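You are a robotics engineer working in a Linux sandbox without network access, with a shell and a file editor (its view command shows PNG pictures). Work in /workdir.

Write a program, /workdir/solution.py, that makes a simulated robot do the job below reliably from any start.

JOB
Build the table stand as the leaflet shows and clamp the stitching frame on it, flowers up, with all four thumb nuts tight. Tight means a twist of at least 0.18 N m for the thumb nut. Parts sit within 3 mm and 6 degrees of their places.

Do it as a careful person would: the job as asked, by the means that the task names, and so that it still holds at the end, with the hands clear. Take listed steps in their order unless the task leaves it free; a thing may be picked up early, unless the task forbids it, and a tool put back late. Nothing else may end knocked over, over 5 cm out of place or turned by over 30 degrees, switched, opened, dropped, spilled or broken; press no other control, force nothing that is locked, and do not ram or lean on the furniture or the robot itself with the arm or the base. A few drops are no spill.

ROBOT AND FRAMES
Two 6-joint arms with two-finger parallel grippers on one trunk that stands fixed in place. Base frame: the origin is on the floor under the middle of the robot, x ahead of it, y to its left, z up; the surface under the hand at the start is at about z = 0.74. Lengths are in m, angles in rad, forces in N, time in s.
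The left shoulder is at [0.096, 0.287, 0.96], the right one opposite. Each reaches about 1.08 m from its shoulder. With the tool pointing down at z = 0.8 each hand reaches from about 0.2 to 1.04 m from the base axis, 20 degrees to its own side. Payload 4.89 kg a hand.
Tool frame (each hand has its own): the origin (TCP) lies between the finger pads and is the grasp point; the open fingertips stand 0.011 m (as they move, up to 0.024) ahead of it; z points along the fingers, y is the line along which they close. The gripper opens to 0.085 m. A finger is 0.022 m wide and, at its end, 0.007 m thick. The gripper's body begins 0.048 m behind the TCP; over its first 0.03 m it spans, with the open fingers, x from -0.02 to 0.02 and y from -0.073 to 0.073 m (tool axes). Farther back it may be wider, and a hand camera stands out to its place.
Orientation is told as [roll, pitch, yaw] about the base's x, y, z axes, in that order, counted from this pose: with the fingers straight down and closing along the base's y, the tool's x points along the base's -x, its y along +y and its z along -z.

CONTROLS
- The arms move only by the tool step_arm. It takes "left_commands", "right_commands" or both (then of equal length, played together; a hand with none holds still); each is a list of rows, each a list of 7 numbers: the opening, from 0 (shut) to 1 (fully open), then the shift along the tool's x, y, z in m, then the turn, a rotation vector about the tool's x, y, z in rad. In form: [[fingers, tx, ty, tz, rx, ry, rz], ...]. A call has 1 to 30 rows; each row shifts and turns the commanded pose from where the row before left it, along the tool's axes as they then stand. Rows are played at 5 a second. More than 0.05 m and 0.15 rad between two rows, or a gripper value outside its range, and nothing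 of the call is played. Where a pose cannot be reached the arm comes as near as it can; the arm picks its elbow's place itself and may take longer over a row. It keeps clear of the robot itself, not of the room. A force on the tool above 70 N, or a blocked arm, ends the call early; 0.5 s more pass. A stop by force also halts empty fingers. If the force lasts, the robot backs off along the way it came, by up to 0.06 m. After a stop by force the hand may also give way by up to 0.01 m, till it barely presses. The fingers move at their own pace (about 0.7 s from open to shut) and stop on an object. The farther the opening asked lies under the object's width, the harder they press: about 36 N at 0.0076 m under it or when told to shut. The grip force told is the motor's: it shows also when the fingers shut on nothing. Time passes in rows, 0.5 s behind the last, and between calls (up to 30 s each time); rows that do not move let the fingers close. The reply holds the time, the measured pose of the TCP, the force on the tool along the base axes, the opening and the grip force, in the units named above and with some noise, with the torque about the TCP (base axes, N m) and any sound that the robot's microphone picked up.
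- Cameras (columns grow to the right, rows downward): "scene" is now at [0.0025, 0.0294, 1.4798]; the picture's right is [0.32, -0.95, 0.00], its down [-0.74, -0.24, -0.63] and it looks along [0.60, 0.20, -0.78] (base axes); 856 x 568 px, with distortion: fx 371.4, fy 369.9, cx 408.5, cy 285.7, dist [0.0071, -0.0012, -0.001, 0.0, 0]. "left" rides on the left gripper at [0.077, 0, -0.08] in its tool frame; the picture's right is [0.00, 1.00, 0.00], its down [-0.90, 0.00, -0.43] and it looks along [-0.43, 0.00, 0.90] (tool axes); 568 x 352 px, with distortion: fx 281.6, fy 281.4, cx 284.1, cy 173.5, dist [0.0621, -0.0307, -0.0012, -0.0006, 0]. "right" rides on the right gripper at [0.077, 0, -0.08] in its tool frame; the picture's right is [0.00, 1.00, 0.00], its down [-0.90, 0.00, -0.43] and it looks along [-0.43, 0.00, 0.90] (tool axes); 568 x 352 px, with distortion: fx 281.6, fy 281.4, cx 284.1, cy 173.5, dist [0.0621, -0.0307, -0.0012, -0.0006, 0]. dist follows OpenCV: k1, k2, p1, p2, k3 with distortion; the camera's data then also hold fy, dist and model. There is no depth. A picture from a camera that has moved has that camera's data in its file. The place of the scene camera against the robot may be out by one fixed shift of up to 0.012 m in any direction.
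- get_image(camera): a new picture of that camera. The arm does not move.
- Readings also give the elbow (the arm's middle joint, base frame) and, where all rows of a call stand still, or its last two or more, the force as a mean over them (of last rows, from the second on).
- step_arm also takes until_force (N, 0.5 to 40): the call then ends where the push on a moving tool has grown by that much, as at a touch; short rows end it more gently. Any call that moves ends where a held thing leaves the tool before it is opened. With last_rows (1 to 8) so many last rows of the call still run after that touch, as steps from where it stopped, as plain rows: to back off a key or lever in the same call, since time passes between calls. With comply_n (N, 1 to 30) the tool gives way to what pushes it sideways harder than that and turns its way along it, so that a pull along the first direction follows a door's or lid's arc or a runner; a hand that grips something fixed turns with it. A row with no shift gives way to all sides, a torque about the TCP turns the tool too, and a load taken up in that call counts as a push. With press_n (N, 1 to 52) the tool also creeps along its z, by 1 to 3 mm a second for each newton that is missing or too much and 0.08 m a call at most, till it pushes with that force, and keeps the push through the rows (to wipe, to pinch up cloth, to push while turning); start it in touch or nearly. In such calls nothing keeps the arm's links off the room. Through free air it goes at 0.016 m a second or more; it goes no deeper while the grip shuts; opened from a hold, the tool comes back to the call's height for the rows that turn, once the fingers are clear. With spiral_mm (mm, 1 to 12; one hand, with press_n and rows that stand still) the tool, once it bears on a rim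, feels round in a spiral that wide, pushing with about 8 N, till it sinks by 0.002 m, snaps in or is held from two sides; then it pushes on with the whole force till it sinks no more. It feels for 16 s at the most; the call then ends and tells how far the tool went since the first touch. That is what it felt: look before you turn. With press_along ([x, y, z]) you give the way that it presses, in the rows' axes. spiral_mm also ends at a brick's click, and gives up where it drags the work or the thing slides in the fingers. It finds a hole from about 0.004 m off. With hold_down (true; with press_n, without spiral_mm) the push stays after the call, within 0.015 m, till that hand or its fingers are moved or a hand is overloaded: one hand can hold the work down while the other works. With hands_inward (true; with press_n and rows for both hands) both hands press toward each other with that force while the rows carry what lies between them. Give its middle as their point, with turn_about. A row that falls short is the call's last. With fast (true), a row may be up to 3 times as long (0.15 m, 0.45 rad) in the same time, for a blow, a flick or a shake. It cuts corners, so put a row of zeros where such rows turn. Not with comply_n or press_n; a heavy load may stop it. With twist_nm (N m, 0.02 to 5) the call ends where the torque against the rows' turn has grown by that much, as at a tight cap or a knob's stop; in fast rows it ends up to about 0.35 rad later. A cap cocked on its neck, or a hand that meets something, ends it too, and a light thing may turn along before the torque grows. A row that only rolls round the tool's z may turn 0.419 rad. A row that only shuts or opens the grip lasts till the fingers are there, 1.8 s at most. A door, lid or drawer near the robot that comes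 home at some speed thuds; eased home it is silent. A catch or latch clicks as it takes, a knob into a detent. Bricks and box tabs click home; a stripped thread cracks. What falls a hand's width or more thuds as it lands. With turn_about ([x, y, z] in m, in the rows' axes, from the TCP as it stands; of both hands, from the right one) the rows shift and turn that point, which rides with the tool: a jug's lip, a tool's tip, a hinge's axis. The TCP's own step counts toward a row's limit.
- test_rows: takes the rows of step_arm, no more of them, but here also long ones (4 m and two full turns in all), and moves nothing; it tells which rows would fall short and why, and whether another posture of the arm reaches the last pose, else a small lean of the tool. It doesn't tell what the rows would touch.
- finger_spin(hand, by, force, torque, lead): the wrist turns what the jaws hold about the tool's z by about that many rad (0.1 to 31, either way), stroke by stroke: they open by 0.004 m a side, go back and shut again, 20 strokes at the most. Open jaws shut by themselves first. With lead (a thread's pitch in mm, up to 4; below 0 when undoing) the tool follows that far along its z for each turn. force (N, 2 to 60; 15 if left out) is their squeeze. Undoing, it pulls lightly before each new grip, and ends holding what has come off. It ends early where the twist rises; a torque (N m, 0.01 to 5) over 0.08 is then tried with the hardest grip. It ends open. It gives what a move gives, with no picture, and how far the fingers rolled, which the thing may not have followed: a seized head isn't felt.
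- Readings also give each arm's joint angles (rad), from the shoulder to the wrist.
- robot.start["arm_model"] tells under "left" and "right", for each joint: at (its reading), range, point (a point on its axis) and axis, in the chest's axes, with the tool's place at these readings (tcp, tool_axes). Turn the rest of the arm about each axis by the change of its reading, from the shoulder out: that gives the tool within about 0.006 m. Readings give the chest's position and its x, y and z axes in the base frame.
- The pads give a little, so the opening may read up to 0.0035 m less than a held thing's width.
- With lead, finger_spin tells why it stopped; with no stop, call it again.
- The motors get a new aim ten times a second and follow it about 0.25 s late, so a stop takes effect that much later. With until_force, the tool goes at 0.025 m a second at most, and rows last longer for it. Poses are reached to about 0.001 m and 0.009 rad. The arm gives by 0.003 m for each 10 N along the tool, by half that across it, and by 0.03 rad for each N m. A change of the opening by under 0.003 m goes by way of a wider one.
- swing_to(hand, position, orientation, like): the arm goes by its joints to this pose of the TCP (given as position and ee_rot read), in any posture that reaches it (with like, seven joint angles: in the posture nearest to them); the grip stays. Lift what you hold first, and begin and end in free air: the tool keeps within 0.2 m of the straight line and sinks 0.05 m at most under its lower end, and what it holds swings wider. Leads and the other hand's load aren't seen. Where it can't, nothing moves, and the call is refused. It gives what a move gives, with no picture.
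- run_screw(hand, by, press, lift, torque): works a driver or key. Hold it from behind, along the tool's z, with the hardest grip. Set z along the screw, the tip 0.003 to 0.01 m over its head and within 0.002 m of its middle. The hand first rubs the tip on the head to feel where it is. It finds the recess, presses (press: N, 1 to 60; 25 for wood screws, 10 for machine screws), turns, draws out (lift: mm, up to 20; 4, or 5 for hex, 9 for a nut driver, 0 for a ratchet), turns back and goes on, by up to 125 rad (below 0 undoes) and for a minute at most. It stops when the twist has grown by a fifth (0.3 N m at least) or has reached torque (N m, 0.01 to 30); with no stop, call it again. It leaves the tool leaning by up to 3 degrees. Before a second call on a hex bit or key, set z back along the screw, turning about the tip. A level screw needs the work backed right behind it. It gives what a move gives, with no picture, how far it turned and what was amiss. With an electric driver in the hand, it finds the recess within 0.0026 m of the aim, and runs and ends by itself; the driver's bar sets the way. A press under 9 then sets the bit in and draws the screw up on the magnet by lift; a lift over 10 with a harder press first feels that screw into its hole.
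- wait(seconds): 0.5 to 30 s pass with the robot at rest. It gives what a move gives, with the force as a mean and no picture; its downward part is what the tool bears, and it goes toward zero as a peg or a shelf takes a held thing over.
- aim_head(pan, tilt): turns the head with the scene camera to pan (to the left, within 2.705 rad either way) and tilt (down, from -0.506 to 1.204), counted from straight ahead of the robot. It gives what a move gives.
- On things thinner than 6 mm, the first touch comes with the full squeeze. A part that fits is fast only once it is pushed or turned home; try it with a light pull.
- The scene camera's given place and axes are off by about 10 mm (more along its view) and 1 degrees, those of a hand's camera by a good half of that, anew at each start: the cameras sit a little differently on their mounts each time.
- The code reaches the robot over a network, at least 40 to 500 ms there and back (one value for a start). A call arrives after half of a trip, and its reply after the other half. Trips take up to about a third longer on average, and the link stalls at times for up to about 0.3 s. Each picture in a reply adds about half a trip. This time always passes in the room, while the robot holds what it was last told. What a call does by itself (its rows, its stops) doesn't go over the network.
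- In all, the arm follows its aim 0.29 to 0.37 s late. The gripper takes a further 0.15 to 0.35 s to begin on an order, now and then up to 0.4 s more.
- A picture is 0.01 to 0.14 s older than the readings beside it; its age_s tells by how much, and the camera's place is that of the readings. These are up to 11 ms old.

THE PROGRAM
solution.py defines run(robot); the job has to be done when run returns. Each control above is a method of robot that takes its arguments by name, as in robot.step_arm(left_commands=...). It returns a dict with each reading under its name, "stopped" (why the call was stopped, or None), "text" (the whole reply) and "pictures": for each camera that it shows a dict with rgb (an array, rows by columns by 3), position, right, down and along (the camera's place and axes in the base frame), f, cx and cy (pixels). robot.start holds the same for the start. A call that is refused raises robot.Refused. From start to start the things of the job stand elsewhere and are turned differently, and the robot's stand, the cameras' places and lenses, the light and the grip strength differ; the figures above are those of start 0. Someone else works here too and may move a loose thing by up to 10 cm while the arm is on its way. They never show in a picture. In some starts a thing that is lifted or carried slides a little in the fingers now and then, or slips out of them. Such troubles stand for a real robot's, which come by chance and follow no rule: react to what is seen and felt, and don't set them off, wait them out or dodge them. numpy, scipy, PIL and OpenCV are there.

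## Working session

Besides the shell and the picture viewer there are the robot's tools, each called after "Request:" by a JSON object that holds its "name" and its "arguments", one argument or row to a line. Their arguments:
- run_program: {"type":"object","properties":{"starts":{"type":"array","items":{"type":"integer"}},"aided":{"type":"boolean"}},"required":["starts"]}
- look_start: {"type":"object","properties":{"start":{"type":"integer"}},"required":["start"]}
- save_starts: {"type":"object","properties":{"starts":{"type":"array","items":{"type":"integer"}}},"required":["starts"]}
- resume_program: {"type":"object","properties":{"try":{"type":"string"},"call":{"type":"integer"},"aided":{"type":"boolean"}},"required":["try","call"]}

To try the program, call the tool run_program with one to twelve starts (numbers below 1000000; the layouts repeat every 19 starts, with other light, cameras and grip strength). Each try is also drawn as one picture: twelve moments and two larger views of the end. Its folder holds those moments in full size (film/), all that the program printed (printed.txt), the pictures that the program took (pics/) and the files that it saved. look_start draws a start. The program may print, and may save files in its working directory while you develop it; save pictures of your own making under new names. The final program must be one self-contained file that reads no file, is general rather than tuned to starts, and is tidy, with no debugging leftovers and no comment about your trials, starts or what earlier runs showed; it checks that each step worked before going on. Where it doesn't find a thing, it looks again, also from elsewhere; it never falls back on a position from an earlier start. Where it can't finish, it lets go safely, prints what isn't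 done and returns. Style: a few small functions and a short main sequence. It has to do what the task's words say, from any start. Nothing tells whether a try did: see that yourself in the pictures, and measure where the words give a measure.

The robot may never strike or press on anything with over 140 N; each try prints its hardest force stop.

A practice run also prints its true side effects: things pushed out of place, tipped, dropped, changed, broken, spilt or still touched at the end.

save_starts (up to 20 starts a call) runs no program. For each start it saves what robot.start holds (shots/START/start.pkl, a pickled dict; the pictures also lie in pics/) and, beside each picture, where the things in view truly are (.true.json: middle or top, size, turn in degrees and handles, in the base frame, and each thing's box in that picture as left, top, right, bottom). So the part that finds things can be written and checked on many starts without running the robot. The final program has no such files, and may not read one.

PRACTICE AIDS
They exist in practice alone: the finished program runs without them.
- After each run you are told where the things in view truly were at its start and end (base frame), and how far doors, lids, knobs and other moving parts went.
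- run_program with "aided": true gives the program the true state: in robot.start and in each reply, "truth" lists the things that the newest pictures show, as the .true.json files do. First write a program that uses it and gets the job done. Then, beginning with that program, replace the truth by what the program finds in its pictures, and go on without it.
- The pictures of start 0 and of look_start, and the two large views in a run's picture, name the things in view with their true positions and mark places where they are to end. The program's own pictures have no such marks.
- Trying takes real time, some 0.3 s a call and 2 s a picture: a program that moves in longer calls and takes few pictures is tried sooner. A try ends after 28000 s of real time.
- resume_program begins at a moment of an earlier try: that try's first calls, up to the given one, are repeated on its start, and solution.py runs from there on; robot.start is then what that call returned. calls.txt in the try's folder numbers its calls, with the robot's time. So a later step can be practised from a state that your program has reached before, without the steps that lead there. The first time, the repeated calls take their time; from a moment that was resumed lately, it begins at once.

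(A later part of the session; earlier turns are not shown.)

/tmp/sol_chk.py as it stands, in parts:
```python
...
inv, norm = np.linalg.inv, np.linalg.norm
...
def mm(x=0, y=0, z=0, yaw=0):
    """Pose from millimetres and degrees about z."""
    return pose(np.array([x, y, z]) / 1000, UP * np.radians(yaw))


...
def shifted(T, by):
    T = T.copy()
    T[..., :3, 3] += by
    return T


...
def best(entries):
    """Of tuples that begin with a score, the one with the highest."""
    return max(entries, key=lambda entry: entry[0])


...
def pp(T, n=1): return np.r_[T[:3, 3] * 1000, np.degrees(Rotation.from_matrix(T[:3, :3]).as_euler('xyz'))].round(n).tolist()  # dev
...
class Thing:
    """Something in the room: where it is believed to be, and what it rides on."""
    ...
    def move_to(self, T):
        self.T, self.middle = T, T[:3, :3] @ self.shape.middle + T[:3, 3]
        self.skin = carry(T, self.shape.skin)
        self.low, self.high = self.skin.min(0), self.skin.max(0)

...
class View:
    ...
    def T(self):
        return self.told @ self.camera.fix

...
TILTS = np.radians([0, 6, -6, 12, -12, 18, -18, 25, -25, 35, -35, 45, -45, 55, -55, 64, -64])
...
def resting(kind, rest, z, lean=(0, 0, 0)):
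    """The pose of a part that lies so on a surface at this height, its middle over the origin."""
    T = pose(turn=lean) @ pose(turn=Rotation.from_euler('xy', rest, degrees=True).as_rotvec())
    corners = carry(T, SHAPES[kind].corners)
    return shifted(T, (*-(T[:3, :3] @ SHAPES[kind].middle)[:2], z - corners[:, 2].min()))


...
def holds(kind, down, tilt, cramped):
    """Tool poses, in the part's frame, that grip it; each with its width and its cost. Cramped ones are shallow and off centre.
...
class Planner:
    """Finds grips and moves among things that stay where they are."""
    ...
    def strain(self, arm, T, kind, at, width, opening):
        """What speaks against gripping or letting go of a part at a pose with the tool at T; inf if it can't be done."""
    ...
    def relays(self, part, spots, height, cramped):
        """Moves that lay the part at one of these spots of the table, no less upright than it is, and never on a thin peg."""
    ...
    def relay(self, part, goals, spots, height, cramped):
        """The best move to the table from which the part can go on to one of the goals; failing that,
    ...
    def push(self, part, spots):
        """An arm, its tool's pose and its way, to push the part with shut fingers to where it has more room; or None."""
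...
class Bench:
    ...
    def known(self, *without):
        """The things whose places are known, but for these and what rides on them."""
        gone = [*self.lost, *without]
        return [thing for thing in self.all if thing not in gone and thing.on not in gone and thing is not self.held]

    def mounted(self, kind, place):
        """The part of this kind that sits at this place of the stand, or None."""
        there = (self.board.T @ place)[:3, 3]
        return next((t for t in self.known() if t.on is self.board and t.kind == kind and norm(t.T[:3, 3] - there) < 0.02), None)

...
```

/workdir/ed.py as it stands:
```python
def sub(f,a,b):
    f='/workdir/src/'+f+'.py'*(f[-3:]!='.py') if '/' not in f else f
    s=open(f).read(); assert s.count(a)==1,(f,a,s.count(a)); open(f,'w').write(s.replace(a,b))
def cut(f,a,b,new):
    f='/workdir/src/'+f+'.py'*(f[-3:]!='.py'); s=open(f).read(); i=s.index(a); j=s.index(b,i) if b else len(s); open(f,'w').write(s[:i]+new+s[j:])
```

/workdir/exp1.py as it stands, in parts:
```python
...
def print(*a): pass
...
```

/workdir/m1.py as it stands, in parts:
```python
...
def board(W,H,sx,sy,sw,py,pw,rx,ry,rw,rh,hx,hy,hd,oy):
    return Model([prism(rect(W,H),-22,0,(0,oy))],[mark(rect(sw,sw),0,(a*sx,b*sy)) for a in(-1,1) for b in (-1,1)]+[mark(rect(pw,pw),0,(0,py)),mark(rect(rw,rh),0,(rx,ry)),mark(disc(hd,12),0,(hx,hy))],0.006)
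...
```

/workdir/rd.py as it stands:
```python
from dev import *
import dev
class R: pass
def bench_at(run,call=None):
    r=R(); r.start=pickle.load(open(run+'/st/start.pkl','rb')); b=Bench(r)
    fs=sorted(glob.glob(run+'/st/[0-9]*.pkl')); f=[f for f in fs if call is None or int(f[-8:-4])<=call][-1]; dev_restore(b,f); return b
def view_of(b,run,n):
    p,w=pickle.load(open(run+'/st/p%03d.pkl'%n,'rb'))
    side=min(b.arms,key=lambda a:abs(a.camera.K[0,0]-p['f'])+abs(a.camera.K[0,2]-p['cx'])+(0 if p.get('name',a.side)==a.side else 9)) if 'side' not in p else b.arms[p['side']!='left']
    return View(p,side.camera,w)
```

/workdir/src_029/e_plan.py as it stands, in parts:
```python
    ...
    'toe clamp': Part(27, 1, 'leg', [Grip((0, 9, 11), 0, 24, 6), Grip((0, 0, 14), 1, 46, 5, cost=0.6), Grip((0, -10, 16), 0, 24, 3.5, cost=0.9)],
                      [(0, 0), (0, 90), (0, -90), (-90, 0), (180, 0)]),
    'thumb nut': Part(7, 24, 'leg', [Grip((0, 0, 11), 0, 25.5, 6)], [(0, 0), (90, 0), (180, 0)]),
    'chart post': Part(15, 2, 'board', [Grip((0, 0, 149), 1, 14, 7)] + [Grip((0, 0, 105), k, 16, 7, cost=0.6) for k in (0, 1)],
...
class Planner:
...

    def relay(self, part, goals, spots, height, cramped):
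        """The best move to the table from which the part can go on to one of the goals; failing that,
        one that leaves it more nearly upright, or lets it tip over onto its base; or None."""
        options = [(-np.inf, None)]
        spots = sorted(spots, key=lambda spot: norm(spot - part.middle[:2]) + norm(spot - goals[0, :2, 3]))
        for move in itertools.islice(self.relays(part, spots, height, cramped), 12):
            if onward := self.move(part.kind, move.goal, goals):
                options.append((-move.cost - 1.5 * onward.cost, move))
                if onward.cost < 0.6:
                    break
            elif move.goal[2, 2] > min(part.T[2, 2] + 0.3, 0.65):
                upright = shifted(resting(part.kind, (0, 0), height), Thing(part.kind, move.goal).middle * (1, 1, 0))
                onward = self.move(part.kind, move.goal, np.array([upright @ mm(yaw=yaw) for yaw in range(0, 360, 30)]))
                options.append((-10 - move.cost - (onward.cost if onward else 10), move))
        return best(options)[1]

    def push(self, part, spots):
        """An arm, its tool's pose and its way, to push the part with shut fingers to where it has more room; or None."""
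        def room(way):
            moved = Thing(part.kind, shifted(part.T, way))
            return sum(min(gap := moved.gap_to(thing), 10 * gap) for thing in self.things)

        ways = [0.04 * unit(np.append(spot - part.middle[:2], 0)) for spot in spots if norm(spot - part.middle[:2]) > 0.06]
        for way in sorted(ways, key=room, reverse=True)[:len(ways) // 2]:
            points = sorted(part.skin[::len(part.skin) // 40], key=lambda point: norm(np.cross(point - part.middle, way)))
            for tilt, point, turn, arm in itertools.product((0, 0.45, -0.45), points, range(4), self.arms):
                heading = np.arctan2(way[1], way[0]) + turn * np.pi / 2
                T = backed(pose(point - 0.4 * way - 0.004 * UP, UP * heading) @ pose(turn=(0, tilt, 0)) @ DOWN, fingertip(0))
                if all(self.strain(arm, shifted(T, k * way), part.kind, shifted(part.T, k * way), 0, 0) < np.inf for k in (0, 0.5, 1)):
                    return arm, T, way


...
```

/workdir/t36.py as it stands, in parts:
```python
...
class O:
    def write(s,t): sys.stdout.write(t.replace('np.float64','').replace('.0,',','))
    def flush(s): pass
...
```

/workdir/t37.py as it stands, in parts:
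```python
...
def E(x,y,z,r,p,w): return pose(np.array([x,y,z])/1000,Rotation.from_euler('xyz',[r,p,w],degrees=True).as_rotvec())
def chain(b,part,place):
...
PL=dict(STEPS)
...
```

View /workdir/v/a.png

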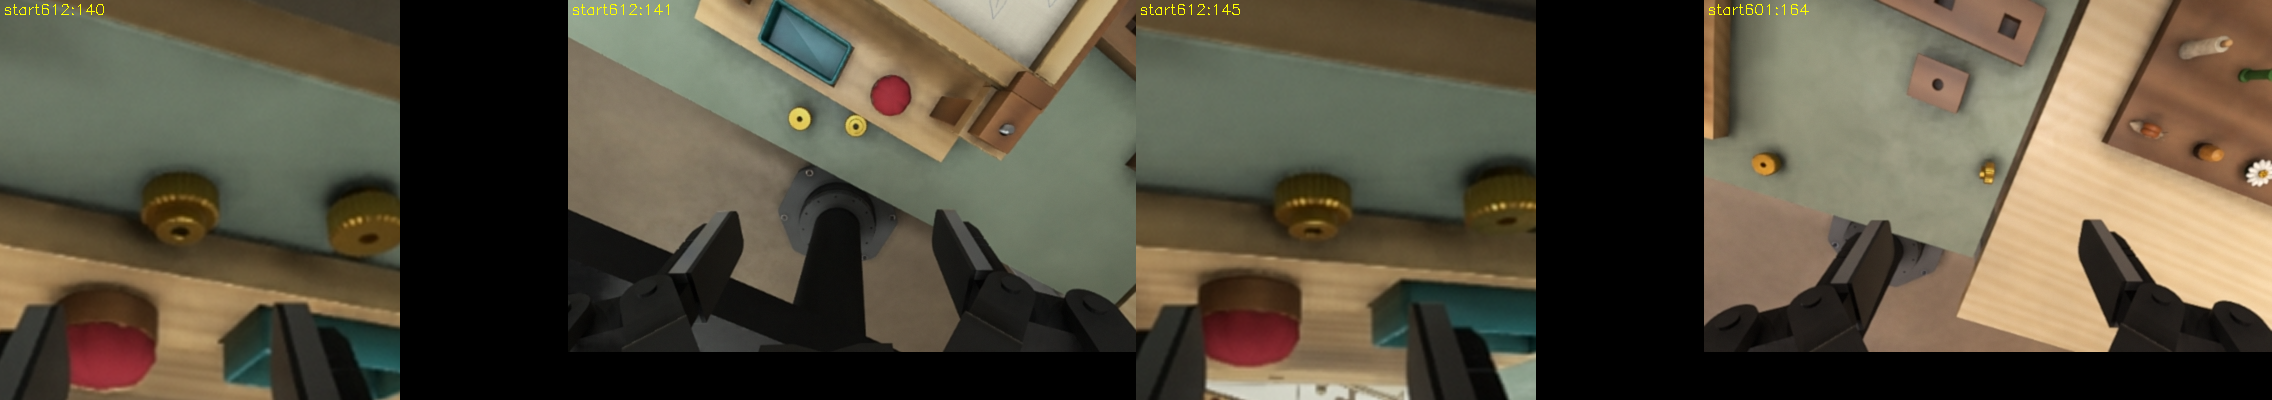

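```bash
cd /workdir && export OMP_NUM_THREADS=1 OPENBLAS_NUM_THREADS=1 && cat ed.py && python - <<'E'
from ed import *
sub('e_plan',"[(0, 0), (0, 90), (0, -90), (-90, 0), (180, 0)]),","[(0, 0), (0, 30), (0, -30), (0, 90), (0, -90), (-90, 0), (180, 0)]),")
sub('e_plan',"25.5, 6)], [(0, 0), (90, 0), (180, 0)]),","25.5, 6)], [(0, 0), (45.5, 0), (90, 0), (180, 0)]),")
E
cat > t44.py <<'E'
from t37 import *
def case(run,kind,T,k=0):
    b=bench_at('runs/029_start%d'%run); print(run,kind,flush=True)
    ts=[t for t in b.all if t.kind==kind and t.on is not b.board]
    part=next((t for t in ts if t in b.lost),None) or min(ts,key=lambda t:norm(t.middle-T[:3,3]))
    if part in b.lost: b.lost.remove(part)
    part.on=None; part.move_to(T)
    chain(b,part,[p for p in PL[kind] if not b.mounted(kind,p)][0])
C={'604':lambda:case(604,'toe clamp',E(559.1,-126.4,750.8,-60,-90,0)),
   '604b':lambda:case(604,'toe clamp',E(833,-68.5,759.3,180,0,-89.8)),
   '610':lambda:case(610,'toe clamp',E(410.8,318.7,751,18,-90,0)),
   '601':lambda:case(601,'thumb nut',E(554.6,-195.5,752.5,88.8,-2.7,15.6)),
   '612':lambda:case(612,'thumb nut',E(427.2,168.3,756.1,180,0,5.2))}
for a in sys.argv[1:]: C[a]()
E
(timeout 500 python t44.py 604 604b 612 > /tmp/a.txt 2>&1 &  timeout 500 python t44.py 610 601 > /tmp/b.txt 2>&1; wait); cat /tmp/a.txt /tmp/b.txt | grep -v -i 'gimbal\|def pp'
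```

```text
def sub(f,a,b):
    f='/workdir/src/'+f+'.py'*(f[-3:]!='.py') if '/' not in f else f
    s=open(f).read(); assert s.count(a)==1,(f,a,s.count(a)); open(f,'w').write(s.replace(a,b))
def cut(f,a,b,new):
    f='/workdir/src/'+f+'.py'*(f[-3:]!='.py'); s=open(f).read(); i=s.index(a); j=s.index(b,i) if b else len(s); open(f,'w').write(s[:i]+new+s[j:])
604 toe clamp
   none; push ('left', [572.0, -93.0, 780.0, 180.0, -26.0, 62.0], array([-18.54, -35.45,   0.  ])) 6
604 toe clamp
  chain(b,part,[p for p in PL[kind] if not b.mounted(kind,p)][0])
   relay  2.66 right [6.0, -0.0, 14.0, 0.0, 55.0, 180.0] lean [55. 35.] to [403.0, -139.0, 751.0, 150.0, -90.0, 0.0] 3
   relay  2.5 right [6.0, -0.0, 36.0, 180.0, 26.0, 0.0] lean [64. 26.] to [412.0, -144.0, 739.0, 0.0, 0.0, 0.0] 3
   direct 0.3 left [-9.0, 0.0, 29.0, 180.0, 0.0, 90.0] lean [0. 0.] 3
612 thumb nut
   relay cramped 1.68 left [-9.0, -0.0, 18.0, -7.0, -24.0, -164.0] lean [25. 65.] to [398.0, 280.0, 753.0, 90.0, 75.0, -0.0] 23
   relay  1.77 left [8.0, 0.0, 31.0, -165.0, -43.0, 159.0] lean [45. 45.] to [398.0, 272.0, 740.0, 0.0, 0.0, 90.0] 24
   direct 0.27 left [0.0, -0.0, 29.0, 180.0, 0.0, -30.0] lean [0. 0.] 25
610 toe clamp
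  chain(b,part,[p for p in PL[kind] if not b.mounted(kind,p)][0])
   relay  1.85 left [-14.0, 0.0, 17.0, -0.0, 90.0, 0.0] lean [ 0. 60.] to [372.0, 367.0, 745.0, 0.0, -30.0, 90.0] 6
   direct 1.55 left [-1.0, -0.0, 35.0, 180.0, -5.0, 0.0] lean [35.  5.] 6
601 thumb nut
   relay  0.97 left [11.0, 0.0, 22.0, -102.0, 1.0, 90.0] lean [11. 33.] to [531.0, -135.0, 745.0, 46.0, 0.0, 120.0] 10
   direct 0.79 left [0.0, -0.0, 34.0, -179.0, 0.0, 90.0] lean [45.  1.] 10
```

```bash
cd /workdir && export OMP_NUM_THREADS=1 OPENBLAS_NUM_THREADS=1 && cat > t45.py <<'E'
from t37 import *
b=bench_at('runs/029_start604'); kind='toe clamp'; T=E(559.1,-126.4,750.8,-60,-90,0)
part=min([t for t in b.all if t.kind==kind],key=lambda t:norm(t.middle-T[:3,3])); part.move_to(T)
print([(t.kind,(t.middle*1000).round()[:2]) for t in b.known(part) if t.on is not b.board]); print(np.round(np.array(b.spots)*1000).tolist())
P=Planner(b.arms,b.known(part))
for tilt in TILTS:
    print(round(np.degrees(tilt)),[[round(P.strain(a,T@h,kind,T,w,w+.009),2) for h,w,c in holds(kind,tuple(-T[2,:3]),tilt,False)] for a in b.arms])
spots=sorted(b.spots,key=lambda s:norm(s-part.middle[:2]))
for m in itertools.islice(P.relays(part,spots,b.board.T[2,3],False),12): print(round(m.cost,2),m.arm.side,pp(m.goal,0))
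E
python t45.py 2>&1 | sed 's/np.float64//g'
```

```text
<sys>:0: UserWarning: Gimbal lock detected. Setting third angle to zero since it is not possible to uniquely determine all angles.
[('board', array([583.,  99.])), ('leaflet', array([957., 132.])), ('leg rack', array([ 644., -200.])), ('post rack', array([ 733., -195.])), ('chart post', array([ 730., -130.])), ('card', array([ 736., -265.])), ('holder', array([ 565., -260.])), ('toe clamp', array([388.,  55.])), ('toe clamp', array([ 468., -318.])), ('toe clamp', array([ 689., -355.])), ('thumb nut', array([ 458., -181.])), ('thumb nut', array([ 445., -259.])), ('thumb nut', array([ 459., -109.])), ('thumb nut', array([ 382., -330.]))]
[[938.0, -222.0], [950.0, 570.0], [876.0, 518.0], [988.0, 652.0], [860.0, -172.0], [864.0, -276.0], [354.0, -500.0], [1000.0, -288.0], [1002.0, 496.0], [1004.0, -160.0], [864.0, 420.0], [872.0, 848.0], [804.0, 104.0], [802.0, 208.0], [660.0, 590.0], [638.0, 848.0], [816.0, -54.0], [898.0, 644.0], [746.0, 558.0], [772.0, 848.0], [986.0, 406.0], [496.0, -228.0], [700.0, 296.0], [412.0, 586.0], [412.0, -144.0], [416.0, 848.0], [1040.0, 578.0], [698.0, 386.0], [308.0, -422.0], [534.0, -328.0], [508.0, 848.0], [694.0, 476.0], [832.0, 330.0], [570.0, 582.0], [402.0, -234.0], [400.0, -32.0], [402.0, 256.0], [1052.0, 716.0], [398.0, 108.0], [928.0, -110.0], [502.0, -138.0], [428.0, -448.0], [884.0, 734.0], [798.0, -338.0], [596.0, 274.0], [1100.0, 24.0], [582.0, 492.0], [487.0, 416.0], [762.0, 388.0], [633.0, 411.0], [554.0, -118.0], [581.0, -201.0], [802.0, 19.0], [389.0, 55.0], [468.0, -318.0], [688.0, -354.0], [458.0, -180.0], [445.0, -258.0], [460.0, -108.0], [382.0, -330.0]]
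0 [[(0.06), inf], [(0.06), inf]]
6 [[(0.39), (0.45), inf, inf], [(0.39), (0.45), inf, inf]]
-6 [[(0.16), (0.2), inf, inf], [(0.16), (0.2), inf, inf]]
12 [[inf, inf, inf, inf], [inf, inf, inf, inf]]
-12 [[(0.26), (0.34), inf, inf], [(0.26), (0.34), inf, inf]]
18 [[inf, inf, (0.36), (0.49)], [inf, inf, (0.36), (0.49)]]
-18 [[(0.36), (0.49), inf, inf], [(0.36), (0.49), inf, inf]]
25 [[inf, inf, (0.72), (0.89)], [inf, inf, (0.48), (0.68)]]
-25 [[(0.72), (0.89), inf, inf], [(0.48), (0.68), inf, inf]]
35 [[inf, inf, inf, inf], [inf, inf, (0.66), (0.84)]]
-35 [[inf, inf, inf, inf], [(0.66), (0.84), inf, inf]]
45 [[inf, inf, inf, inf], [inf, inf, (0.85), (0.97)]]
-45 [[inf, inf, inf, inf], [inf, inf, inf, inf]]
55 [[inf, inf, inf, inf], [inf, inf, (1.04), (1.11)]]
-55 [[inf, inf, inf, inf], [inf, inf, inf, inf]]
64 [[inf, inf, inf, inf], [inf, inf, inf, inf]]
-64 [[inf, inf, inf, inf], [inf, inf, inf, inf]]
0.84 left [544.0, -118.0, 751.0, 180.0, -90.0, 0.0]
0.72 left [549.0, -126.0, 751.0, -120.0, -90.0, 0.0]
0.72 left [559.0, -126.0, 751.0, -60.0, -90.0, 0.0]
0.72 left [486.0, -228.0, 751.0, 180.0, -90.0, 0.0]
0.73 left [496.0, -218.0, 751.0, 90.0, -90.0, 0.0]
0.72 left [491.0, -219.0, 751.0, 120.0, -90.0, 0.0]
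0.72 left [402.0, -144.0, 751.0, 180.0, -90.0, 0.0]
0.72 left [412.0, -134.0, 751.0, 90.0, -90.0, 0.0]
0.72 left [407.0, -135.0, 751.0, 120.0, -90.0, 0.0]
0.72 left [793.0, 14.0, 751.0, -150.0, -90.0, 0.0]
0.72 left [802.0, 29.0, 751.0, 90.0, -90.0, 0.0]
0.72 left [793.0, 24.0, 751.0, 150.0, -90.0, 0.0]
```

```bash
cd /workdir && python - <<'E'
from ed import *
cut('e_plan',"    def relay(self","    def push(",'''    def relay(self, part, goals, spots, height, cramped):
        """The best move to the table from which the part can go on to one of the goals; failing that,
        one that leaves it more nearly upright, or where it can be set upright; or None."""
        options = [(-np.inf, None)]
        spots = sorted(spots, key=lambda spot: norm(spot - part.middle[:2]) + norm(spot - goals[0, :2, 3]))
        for move in itertools.islice(self.relays(part, spots, height, cramped), 12):
            if onward := self.move(part.kind, move.goal, goals):
                options.append((-move.cost - 1.5 * onward.cost, move))
                if onward.cost < 0.6:
                    break
                continue
            upright = shifted(resting(part.kind, (0, 0), height), Thing(part.kind, move.goal).middle * (1, 1, 0))
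            onward = self.move(part.kind, move.goal, np.array([upright @ mm(yaw=yaw) for yaw in range(0, 360, 30)]))
            if onward or move.goal[2, 2] > min(part.T[2, 2] + 0.3, 0.65):
                options.append((3 * move.goal[2, 2] - 15 - move.cost - (onward.cost if onward else 10), move))
        return best(options)[1]

''')
E
export OMP_NUM_THREADS=1 OPENBLAS_NUM_THREADS=1; timeout 300 python t44.py 604 2>&1 | grep -v -i 'gimbal\|def pp'
F() { grep -v 'mount \[\|miss\|travel\|====\| pic ' runs/029_start$1/log.txt | sed 's/np.float64//g;s/\.0,/,/g' | cut -c1-190; }; F 611 | grep -v review | awk '/^dish/{f=1} /^pincushion/{f=0} f'; F 604 | grep -v review | awk '/^frame/{f=1} /^toe/{f=0} f' | head -12; grep -h 'placed frame' runs/02[2-9]*/log.txt | sed 's/\.0,/,/g' | awk '{print $(NF-1),$NF,$4,$5,$6}' | tr '\n' '|'
```

```text
604 toe clamp
  chain(b,part,[p for p in PL[kind] if not b.mounted(kind,p)][0])
   relay  0.72 left [14.0, -0.0, 17.0, 180.0, 90.0, 0.0] lean [0. 0.] to [402.0, -144.0, 751.0, 180.0, -90.0, 0.0] 3
   relay  2.16 left [10.0, -0.0, 32.0, 180.0, 45.0, 0.0] lean [45. 45.] to [412.0, -144.0, 739.0, 0.0, 0.0, 0.0] 4
   direct 0.3 left [-9.0, 0.0, 29.0, 180.0, 0.0, 90.0] lean [0. 0.] 4
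dish [-40, -112, 16, 0, 0, 0.0] True 0.54 left [617.2, 69.5, 739.2, 0, 0, 98.6] [-0, 0, 33.4, 180, 0, 180.0] 0.06 
  seen 0.7 [0.3, 0.8, 0, 0, 0, -0.2]
  gripped 42.0 of 41.9 [ 0.6 -0.3  0.5] 98.4 24.8
DROP dish [568, 354.9, 855.8, -179.9, 0, -93.1]
SETBACK dev drop
  recall dish board 0.12 [0, -2.7, -12.1, -8.1, 4.8, 0.5]
  search dish 8 2 [((0.75), [590, 233, 761, 0, 0, 92.0])]
dish [-40, -112, 16, 0, 0, 0.0] True 0.15 left [590.3, 233.3, 761.2, 0, 0, 92.4] [-0, 0, 33.4, 180, 0, 180.0] 0.06 
  seen 0.7 [0.1, 0.1, 0, 0, 0, -0.2]
  gripped 42.0 of 41.9 [0.3 0.8 0.3] 144.8 24.8
   stopped stopped in row 7 (left hand): the held thing left the tool; the commanded pose is now the measured o [-0.6  0.3  0.2] [568.8, 352.7, 855.1, 179.9, -0.2, -93.4] 0.0
SETBACK the dish slipped out
  recall dish board 0.7 [-2, 1.3, 2.8, 4, 4, -0.6]
frame [0, 0, 124, 0, 0, 0.0] True 0.15 left [486.8, 416.6, 738.9, 0, 0, -80.1] [-40, -67, 29.4, 180, 0, 0.0] 0.034 
  seen 0.79 [0.2, 0.5, 0, 0, 0, -0.2]
  gripped 16.2 of 16.0 [-0.3  0.3  0.1] 1070.6 32.4
DROP frame [428.6, 363.9, 958.5, 179.9, 0.3, -80.2]
SETBACK dev drop
  recall frame board 0.64 [-0.8, -2.9, 15.5, -1, -4.1, -0.3]
TRUTH 359 {'name': 'stitching frame', 'centre': [0.482, 0.416, 0.747], 'size': [0.26, 0.15, 0.014], 'yaw': -80, 'tilt': 0, 'foot_top_z': [0.74, 0.754]}
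frame [0, 0, 124, 0, 0, 0.0] True 0.06 left [580.1, 99.1, 878.4, -1, -4.1, -88.8] [-40, -67, 29.4, 180, 0, 0.0] 0.034 
  seen 0.22 [-0.1, 1.7, 0, 0, -0, 0.1]
SETBACK the frame is not where it was
  recall frame board 0.17 [-0.4, -1.3, 6.2, 0.3, 1, -0.1]
  search frame 3 2 [(0.75, [481, 416, 739, 0, 0, -80.0])]
0.83 0.83 [0.1, 0.3, 0,|0.76 0.83 [0.4, -0.2, 0,|0.79 0.81 [0.4, 0.2, 0,|0.81 0.83 [0.7, 0.1, 0,|0.81 0.79 [-0.1, -0.3, 0,|0.82 0.85 [0, -0.2, 0,|0.82 0.82 [-1.6, 0.2, 0,|0.84 0.84 [0.2, 0.3, 0,|0.81 0.81 [0.2, 1, 0,|0.82 0.82 [0.1, 0.5, 0,|0.78 0.81 [0.5, -0.1, 0,|0.79 0.79 [-0.4, -0, 0,|0.83 0.83 [0.9, -0.4, 0,|0.77 0.81 [-1.3, 0.2, 0,|0.78 0.78 [0.5, -0.1, 0,|0.76 0.79 [-0.7, -0.4, 0,|0.81 0.82 [-0.4, 0.1, 0,|0.75 0.83 [0.3, 0.3, 0,|0.66 0.84 [-1.8, -0.3, 0,|0.81 0.86 [0.4, 0.1, 0,|0.79 0.8 [-0.7, 0.6, 0,|0.78 0.78 [0.6, 0.3, 0,|0.69 0.74 [-0.8, -0.9, 0,|0.63 0.82 [-0.5, 1.6, 2.1,|0.81 0.81 [0.4, -0.5, 0,|0.77 0.79 [-1.1, -0.2, 0,|0.39 0.79 [2.2, -0.5, 2.3,|0.54 0.78 [-0.7, 0.4, 1.2,|0.64 0.84 [0.7, -1.9, 2,|0.78 0.78 [-1, 0.1, 0,|0.63 0.81 [-0.8, 0.9, 0,|0.59 0.79 [-2, -1.2, 2.8,|0.78 0.79 [0.6, -0.6, 0,|0.83 0.81 [0.1, -0.3, 0,|0.8 0.79 [0.2, 0, 0,|0.77 0.77 [0.6, -0.3, 0,|0.77 0.79 [0.1, -1.5, 0,|0.66 0.69 [0.1, 0.3, 0,|0.6 0.75 [-1.2, -0, 0,|0.56 0.79 [1.9, 0.5, 2.3,|0.57 0.69 [1.4, -1.1, 0,|0.78 0.76 [-0.3, 0.5, 0,|0.63 0.63 [-0.1, 0.1, 0,|0.81 0.81 [0.1, 0.6, 0,|0.76 0.77 [0.1, 0.9, 0,|0.81 0.82 [0.8, 0.6, 0,|0.53 0.8 [-0.8, 1.2, 1.8,|0.8 0.79 [0, -0.8, 0,|0.57 0.73 [0.4, -2.3, 0,|0.78 0.78 [0.8, 0.7, 0,|0.81 0.82 [0.3, 0.1, 0,|0.73 0.74 [-0.4, 0.2, 0,|0.8 0.81 [0, -0.1, 0,|0.73 0.74 [0.7, 0.4, 0,|0.78 0.8 [-1, 0.5, 0,|
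```

```bash
cd /workdir && grep -H 'placed frame' runs/02[0-9]*/log.txt | sed 's/\.0,/,/g;s/runs.//;s/.log.txt: *placed frame//' | awk '$NF/$(NF-1)>1.12'; for r in 020 021 022 023 024 025 026 027 028 029; do f=$(ls -d runs/${r}_* 2>/dev/null | head -1); [ -n "$f" ] && echo $r $(grep -h '^TRACE, DEV' $f/solution.py | cut -c1-200); done; ls runs/029_start604 runs/029_start604/film | head -30; tail -5 runs/029_start604/printed.txt | cut -c1-300
```

```text
023_start48 0.66 [-1.8, -0.3, 0, 0, 0, -0.2] of 0.66 0.84
024_start203 0.82 [-0.5, 1.6, 2.1, 1.7, -0.1, 0.3] of 0.63 0.82
024_start209 0.79 [2.2, -0.5, 2.3, 2.2, -0.1, 0.2] of 0.39 0.79
024_start209 0.78 [-0.7, 0.4, 1.2, 1.5, 0.1, -0.0] of 0.54 0.78
026_start303 0.84 [0.7, -1.9, 2, 0.6, -1.3, -0.4] of 0.64 0.84
026_start305 0.63 [-0.8, 0.9, 0, 0, 0, 0.3] of 0.63 0.81
026_start306 0.79 [-2, -1.2, 2.8, -0.1, 1.1, 0.2] of 0.59 0.79
026_start312 0.6 [-1.2, -0, 0, 0, 0, -0.1] of 0.6 0.75
026_start312 0.79 [1.9, 0.5, 2.3, 0.2, 1.1, -0.0] of 0.56 0.79
026_start312 0.57 [1.4, -1.1, 0, 0, 0, 0.8] of 0.57 0.69
029_start602 0.8 [-0.8, 1.2, 1.8, 1.2, -0.4, 0.3] of 0.53 0.8
029_start604 0.57 [0.4, -2.3, 0, 0, 0, 0.0] of 0.57 0.73
020 TRACE, DEV = [], {'cap':1700,'twist':1,2:{'fake':{'side bar':(40,30,5)}},48:{'fake':{'toe clamp':(-50,40,-8)}},52:{'fake':{'thumb nut':(30,-60,10)}},51:{'fake':{'frame':(20,50,10)}}} # dev
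021
022 TRACE, DEV = [], {'cap':2500,'twist':1} # dev
023 TRACE, DEV = [], {'cap':2700,2:{'twist':1},48:{'twist':1},52:{'twist':1,'drop':{'chart post':.2}},100:{'drop':{'leg':.3,'frame':.5,'chart post':.5}},101:{'drop':{'dish':.5,'side bar':.75,'thumb nut':.
024 TRACE, DEV = [], {'cap': 2700, 'stop': 'toe clamp', 200: {'drop': {'side bar': [0.31, -1, 0.79], 'leg': [0.79]}}, 201: {'drop': {'side bar': [0.15, -1, 0.24], 'frame': [0.64], 'dish': [0.22]}}, 202: {
025 TRACE, DEV = [], {} # dev
026 TRACE, DEV = [], {'cap':3300, 305:{'drop':{'toe clamp':[.3,-1,.9]}}, 317:{'drop':{'thumb nut':[.3,-1,-1,.8]}}, 303:{'drop':{'leg':[.3],'chart post':[.3]}}, 304:{'nudge':['side bar','toe clamp'],'drop'
027 TRACE, DEV = [], {'cap':2200,
028 TRACE, DEV = [], {'cap':1500, 501:{'only':['leg'],'drop':{'leg':[.3,-1,.45]}},502:{'only':['leg'],'drop':{'leg':[-1,.5,-1,.2]}},503:{'only':['leg'],'drop':{'leg':[.05,-1,-1,.1]}},504:{'only':['leg'],'
029 TRACE, DEV = [], {'cap': 2700, 'loose': 1, 'go_on': 1, 'stop': 'chart post', 601: {'drop': {'dish': [0.22], 'pincushion': [0.08], 'side bar': [0.3], 'frame': [0.45], 'toe clamp': [0.15, -1, 0.45, -1,
runs/029_start604:
calls.txt
film
film.png
log.txt
pics
printed.txt
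solution.py
st

runs/029_start604/film:
00_0s.png
01_45s.png
02_103s.png
03_160s.png
04_254s.png
05_373s.png
06_578s.png
07_802s.png
08_1032s.png
09_1145s.png
10_1398s.png
11_1508s.png
setback: no toe clamp can be taken
setback: no toe clamp can be taken
FAILED toe clamp no toe clamp can be taken
stopped: no toe clamp can be taken
not done: dish, pincushion, leg, leg, leg, leg, side bar, side bar, frame, toe clamp, toe clamp, toe clamp, toe clamp, thumb nut, thumb nut, thumb nut, thumb nut, chart post, card
```

```bash
cd /workdir && for r in 023_start48 024_start203 024_start209 026_start303 026_start305 026_start306 026_start312 029_start602; do echo == $r; grep -v 'mount \[\|miss\|travel\|====\| pic \|review\|stopped' runs/$r/log.txt | sed 's/np.float64//g;s/\.0,/,/g;s/-0,/0,/g' | awk '/placed side bar/{print} /^frame/{f=1} /^toe/{f=0} f' | grep -v '^frame\|seen\|gripped\|stand\|borne\|search' | cut -c1-120 | tail -n 15; done
```

```text
== 023_start48
  placed side bar 0.81 [0.1, 0.6, 0, 0, 0, 0.0] of 0.81 0.76
  placed side bar 0.86 [-0.6, 1.1, 0, 0, 0, -0.1] of 0.86 0.86
  in hand 0.71 [-1.5, -0.2, 9.9, 2, 4.4, 0.1] of 0.56 0.62 0.71
  seat 0.73 33 [0.18, -0.21, 0, 0, 0, 0.02]
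    peck 0 [-0.09, -1.69, 3.51, 0.21, -0.1, 0.04] F [-0.7  0.5 -0.4] M [0.06 0.05 0.09] 402.1
    lower [-0.99, -1.5, -1.69, 0.21, -0.1, 0.04] [-0.4 -1.3 -0.8] [ 0.03  0.08 -0.02] 403.7 False
  in hand 0.76 [0, 0.1, 0, 0, 0, -0.1] of 0.76 0.76 0.77
  seat 0.69 42 [0.14, -0.12, 0, 0, 0, 0.02]
    peck 0 [-0.64, 2.45, 4.21, -0.2, -0.02, -0.38] F [-1.2 -0.2 -0.6] M [0.04 0.04 0.04] 412.1
    lower [-0.9, 0.67, 0.61, -0.08, -0.02, -0.38] [-0.7  0.4  0.1] [0.09 0.08 0.03] 413.6 False
  placed frame 0.66 [-1.8, -0.3, 0, 0, 0, -0.2] of 0.66 0.84
  placed side bar 0.77 [-0.7, 0.1, 0, 0, 0, 0.1] of 0.77 0.82
  placed side bar 0.75 [0.4, -0.3, 0, 0, 0, 0.4] of 0.75 0.84
== 024_start203
  placed side bar 0.83 [-0.8, -0.5, 0, 0, 0, -0.1] of 0.83 0.77
  placed side bar 0.84 [-0.6, 0.6, 0, 0, 0, 0.1] of 0.84 0.83
SETBACK the frame is not in the grip
  recall frame board 0.0 [0, 0, 0, 0, 0, 0.0]
  in hand 0.77 [-0.5, -0.1, 2.6, 3.1, 0.4, 0.2] of 0.65 0.7 0.77
  seat 0.72 32 [0.12, 0.11, 0, 0, 0, -0.0]
    peck 0 [0.85, -0.08, 2.66, 0.11, 0.56, 0.22] F [-0.1 -0.3 -1.3] M [ 0.05 -0.01 -0.01] 976.2
    lower [0.79, 0.43, -1.74, 0.17, 0.56, 0.22] [ 0.3 -0.6 -0.9] [ 0.05  0.05 -0.01] 978.0 False
  placed frame 0.82 [-0.5, 1.6, 2.1, 1.7, -0.1, 0.3] of 0.63 0.82
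== 024_start209
    peck 4 [0, 1.11, 2.9, 0.06, -0.02, 0.17] F [ 1.  -0.4  0.8] M [-0.14 -0.09 -0.01] 690.3
    peck 5 [-0.4, -2.59, 3.2, 0.17, 0.09, 0.17] F [ 0.1  0.1 -0.7] M [-0.1  -0.03 -0.01] 694.1
    lower [0.14, -0.45, 0.4, 0.17, -0.31, 0.16] [-1.   0.   4.1] [-0.09 -0.22 -0.01] 696.0 False
  placed frame 0.79 [2.2, -0.5, 2.3, 2.2, -0.1, 0.2] of 0.39 0.79
SETBACK the frame does not sit in its place
  recall frame board 0.8 [2.8, -0.4, 2.2, 1.7, 0.1, 0.3]
TRUTH 32 {'name': 'side bar', 'centre': [0.631, 0.111, 0.846], 'size': [0.039, 0.228, 0.02], 'yaw': -75, 'tilt': 11, 'fo
  in hand 0.61 [-0.2, -0.2, 0, -0.4, 0, -0.1] of 0.61 0.64 0.64
  seat 0.07 31 [0.02, 0.04, 0, 0, 0, 0.0]
    peck 0 [0.81, -0.08, 3.18, 0.08, -0.29, -0.12] F [ 0.  -0.2 -0.2] M [-0.04 -0.19 -0.01] 746.2
    peck 1 [0.21, -0.48, 2.88, 0.08, -0.29, -0.12] F [ 0.5 -0.1 -0.7] M [-0.1  -0.15 -0.05] 750.0
    peck 2 [1.21, 0.52, 2.98, 0.08, -0.29, -0.12] F [-0.3 -0.5  1.4] M [-0.05 -0.2   0.04] 753.7
    peck 3 [-0.29, 1.32, 3.08, 0.19, -0.12, -0.18] F [ 0.6  0.3 -0.3] M [-0.02 -0.03 -0.05] 757.4
    lower [0.52, -0.56, -0.02, 0.36, -0.64, -0.07] [-1.8 -0.5  3.1] [ 0.01 -0.3   0.03] 759.3 False
  placed frame 0.78 [-0.7, 0.4, 1.2, 1.5, 0.1, -0.0] of 0.54 0.78
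== 026_start303
  placed side bar 0.75 [-0.6, 0.2, 0, 0, 0, 0.0] of 0.75 0.78
  placed side bar 0.77 [0, -1.3, 0, 0, 0, -0.2] of 0.77 0.79
SETBACK the frame is not in the grip
  recall frame board 0.38 [-4.5, 7.7, 0, 3.3, -1.3, 3.2]
  in hand 0.73 [0.7, -0.3, 0, -0.3, 0, -0.1] of 0.73 0.72 0.73
  seat 0.67 40 [0.04, 0.13, 0, 0, 0, -0.01]
    peck 0 [-1.17, -0.1, 3.9, -0.16, 0.23, -0.27] F [-0.7  0.3  0.1] M [-0.01 -0.01 -0.04] 582.1
    lower [-1.86, 0.14, 1.4, -0.46, 0.01, -0.27] [-0.8  0.8  0.3] [0.03 0.01 0.03] 583.6 True
  placed frame 0.84 [0.7, -1.9, 2, 0.6, -1.3, -0.4] of 0.64 0.84
== 026_start305
  placed side bar 0.77 [0.9, -0.4, 0, 0, 0, 0.1] of 0.77 0.74
  placed side bar 0.84 [0.5, 0.5, 0, 0, 0, 0.1] of 0.84 0.85
  in hand 0.69 [0, 0, 0, -0.1, 0, 0.0] of 0.69 0.71 0.72
  seat 0.74 36 [0.27, -0.09, 0, 0, 0, 0.02]
    peck 0 [1.42, -0.04, 3, -0.12, -0.29, 0.29] F [ 0.3 -0.2  0.8] M [-0.08 -0.17 -0.02] 580.3
    peck 1 [1.22, 1.06, 3.4, -0.12, -0.06, 0.34] F [0.3 0.1 0.1] M [-0.07 -0.1  -0.01] 583.4
    lower [1.19, -0.08, 0.1, -0.12, -0.34, 0.29] [-0.6  0.6  4.2] [-0.06 -0.17 -0.01] 585.0 False
  placed frame 0.63 [-0.8, 0.9, 0, 0, 0, 0.3] of 0.63 0.81
== 026_start306
    peck 6 [0.79, 0.43, 3.18, -0.26, -0.37, 0.28] F [ 0.4 -0.9  0.7] M [-0.28 -0.28 -0.07] 700.9
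    peck 7 [-1.81, 0.33, 3.48, 0.24, 0.04, 0.42] F [-0.4 -0.4  3.5] M [-0.05  0.    0.03] 704.1
    lower [-0.33, -0.22, 3.37, 0.13, 0.04, 0.42] [ 0.5 -0.4  0.5] [0.05 0.04 0.  ] 705.6 True
    lower [0.07, -0.42, 3.17, 0.13, 0.04, 0.19] [-1.7 -0.8 13.4] [0.   0.07 0.17] 707.2 False
  placed frame 0.79 [-2, -1.2, 2.8, -0.1, 1.1, 0.2] of 0.59 0.79
SETBACK the frame does not sit in its place
  recall frame board 0.75 [-1.2, -1.8, 3.1, -0.8, 0.6, 0.2]
  in hand 0.64 [-0.4, -0.1, 0, -0.3, 0, 0.1] of 0.64 0.67 0.67
  seat 0.45 36 [0.08, -0.27, 0, 0, 0, -0.01]
    peck 0 [-0.38, 0, 2.32, -0.27, 0.04, -0.21] F [-0.7  0.2 -0.2] M [-0.09  0.01 -0.02] 799.2
    lower [0.09, -0.73, 2.22, -0.16, -0.01, -0.21] [ 0.5 -0.8  1.9] [-0.02  0.07  0.01] 800.5 True
    lower [-0.01, -0.33, 2.22, -0.16, -0.01, -0.21] [-0.1 -2.3  6.6] [-0.06  0.13  0.01] 802.1 False
  placed frame 0.78 [0.6, -0.6, 0, 0, 0, -0.0] of 0.78 0.79
  placed side bar 0.76 [0, -0.6, 0, 0, 0, 0.3] of 0.76 0.74
  placed side bar 0.68 [-0.9, -0.4, 0, 0, 0, 0.2] of 0.68 0.79
== 026_start312
    peck 0 [0.35, 0.19, 5.22, 0.11, -0.1, 0.26] F [-0.3  0.3  3.2] M [0.01 0.06 0.05] 785.8
    peck 1 [0.55, 0.29, 5.32, 0.11, -0.1, 0.26] F [-0.5  0.1  3.8] M [ 0.01 -0.05  0.01] 789.2
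    peck 2 [-0.65, -0.31, 5.22, 0.12, -0.04, 0.54] F [-1.6 -0.2  3.4] M [0.03 0.05 0.19] 792.5
    peck 3 [0.75, -1.01, 5.32, 0.11, -0.16, 0.2] F [ 0.1 -0.5  3.5] M [-0.02 -0.03 -0.04] 795.9
    peck 4 [0.55, 1.79, 4.02, 0.12, -0.04, 0.2] F [-0.1 -0.7  3.5] M [-0.05  0.03  0.03] 799.3
    lower [1, -0.4, 4.12, 0.12, -0.04, 0.2] [0.5 0.3 2. ] [ 0.   -0.07 -0.02] 800.7 True
    lower [0.8, -0.3, 3.92, 0, -0.15, 0.2] [ 1.  -1.5 10.7] [0.03 0.03 0.  ] 802.4 False
  in hand 0.72 [-0.1, -0.1, 2.8, 1.3, 1.4, -0.1] of 0.65 0.67 0.72
  seat 0.72 63 [-0.01, 0.23, 0, 0, 0, -0.02]
    peck 0 [-0.23, 0.08, 2.47, 0.16, 0.5, 0.11] F [0.3 0.7 0. ] M [ 0.1   0.24 -0.05] 809.2
    peck 1 [0.47, 0.98, 2.77, 0.05, 0.44, 0.23] F [-0.4  0.3  0.1] M [0.  0.1 0. ] 812.6
    lower [0.04, 0.2, 1.37, 0.13, -0.3, 0.25] [ 0.7 -0.6  3.6] [0.27 0.02 0.03] 814.3 False
  placed frame 0.6 [-1.2, 0, 0, 0, 0, -0.1] of 0.6 0.75
  placed side bar 0.78 [0.6, -0.1, 0, 0, 0, -0.2] of 0.78 0.78
  placed side bar 0.62 [0.4, -1, 0, 0, 0, -0.7] of 0.62 0.64
== 029_start602
  placed side bar 0.85 [-0.8, -0.3, 0, 0, 0, -0.1] of 0.85 0.84
  placed side bar 0.86 [-1, 0.5, 0, 0, 0, 0.0] of 0.86 0.86
DROP frame [537.7, 514.9, 956.6, -179.8, -0.1, 89.9]
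SETBACK dev drop
  recall frame board 0.43 [-3.8, 2.6, -0.5, 4.2, -0.7, 2.5]
  in hand 0.72 [0.6, 0.1, 0, 0.2, 0, 0.1] of 0.72 0.73 0.8
  seat 0.74 [32] [0.19, 0.15, 0, 0, 0, -0.0]
    peck 0 [-0.24, -1.14, 4.8, -0.69, -0.07, 0.05] F [ 0.4 -1.1  1.7] M [-0.42 -0.04  0.  ] 747.6
    peck 1 [0.96, 1.36, 3.8, 0, -0.03, 0.05] F [ 0.1 -0.2 -0.8] M [ 0.02  0.01 -0.01] 757.9
    lower [0.77, -0.19, 1, -0.07, -0.6, 0.11] [0.4 0.2 3.5] [-0.01 -0.2   0.05] 767.4 False
  placed frame 0.8 [-0.8, 1.2, 1.8, 1.2, -0.4, 0.3] of 0.53 0.8
```

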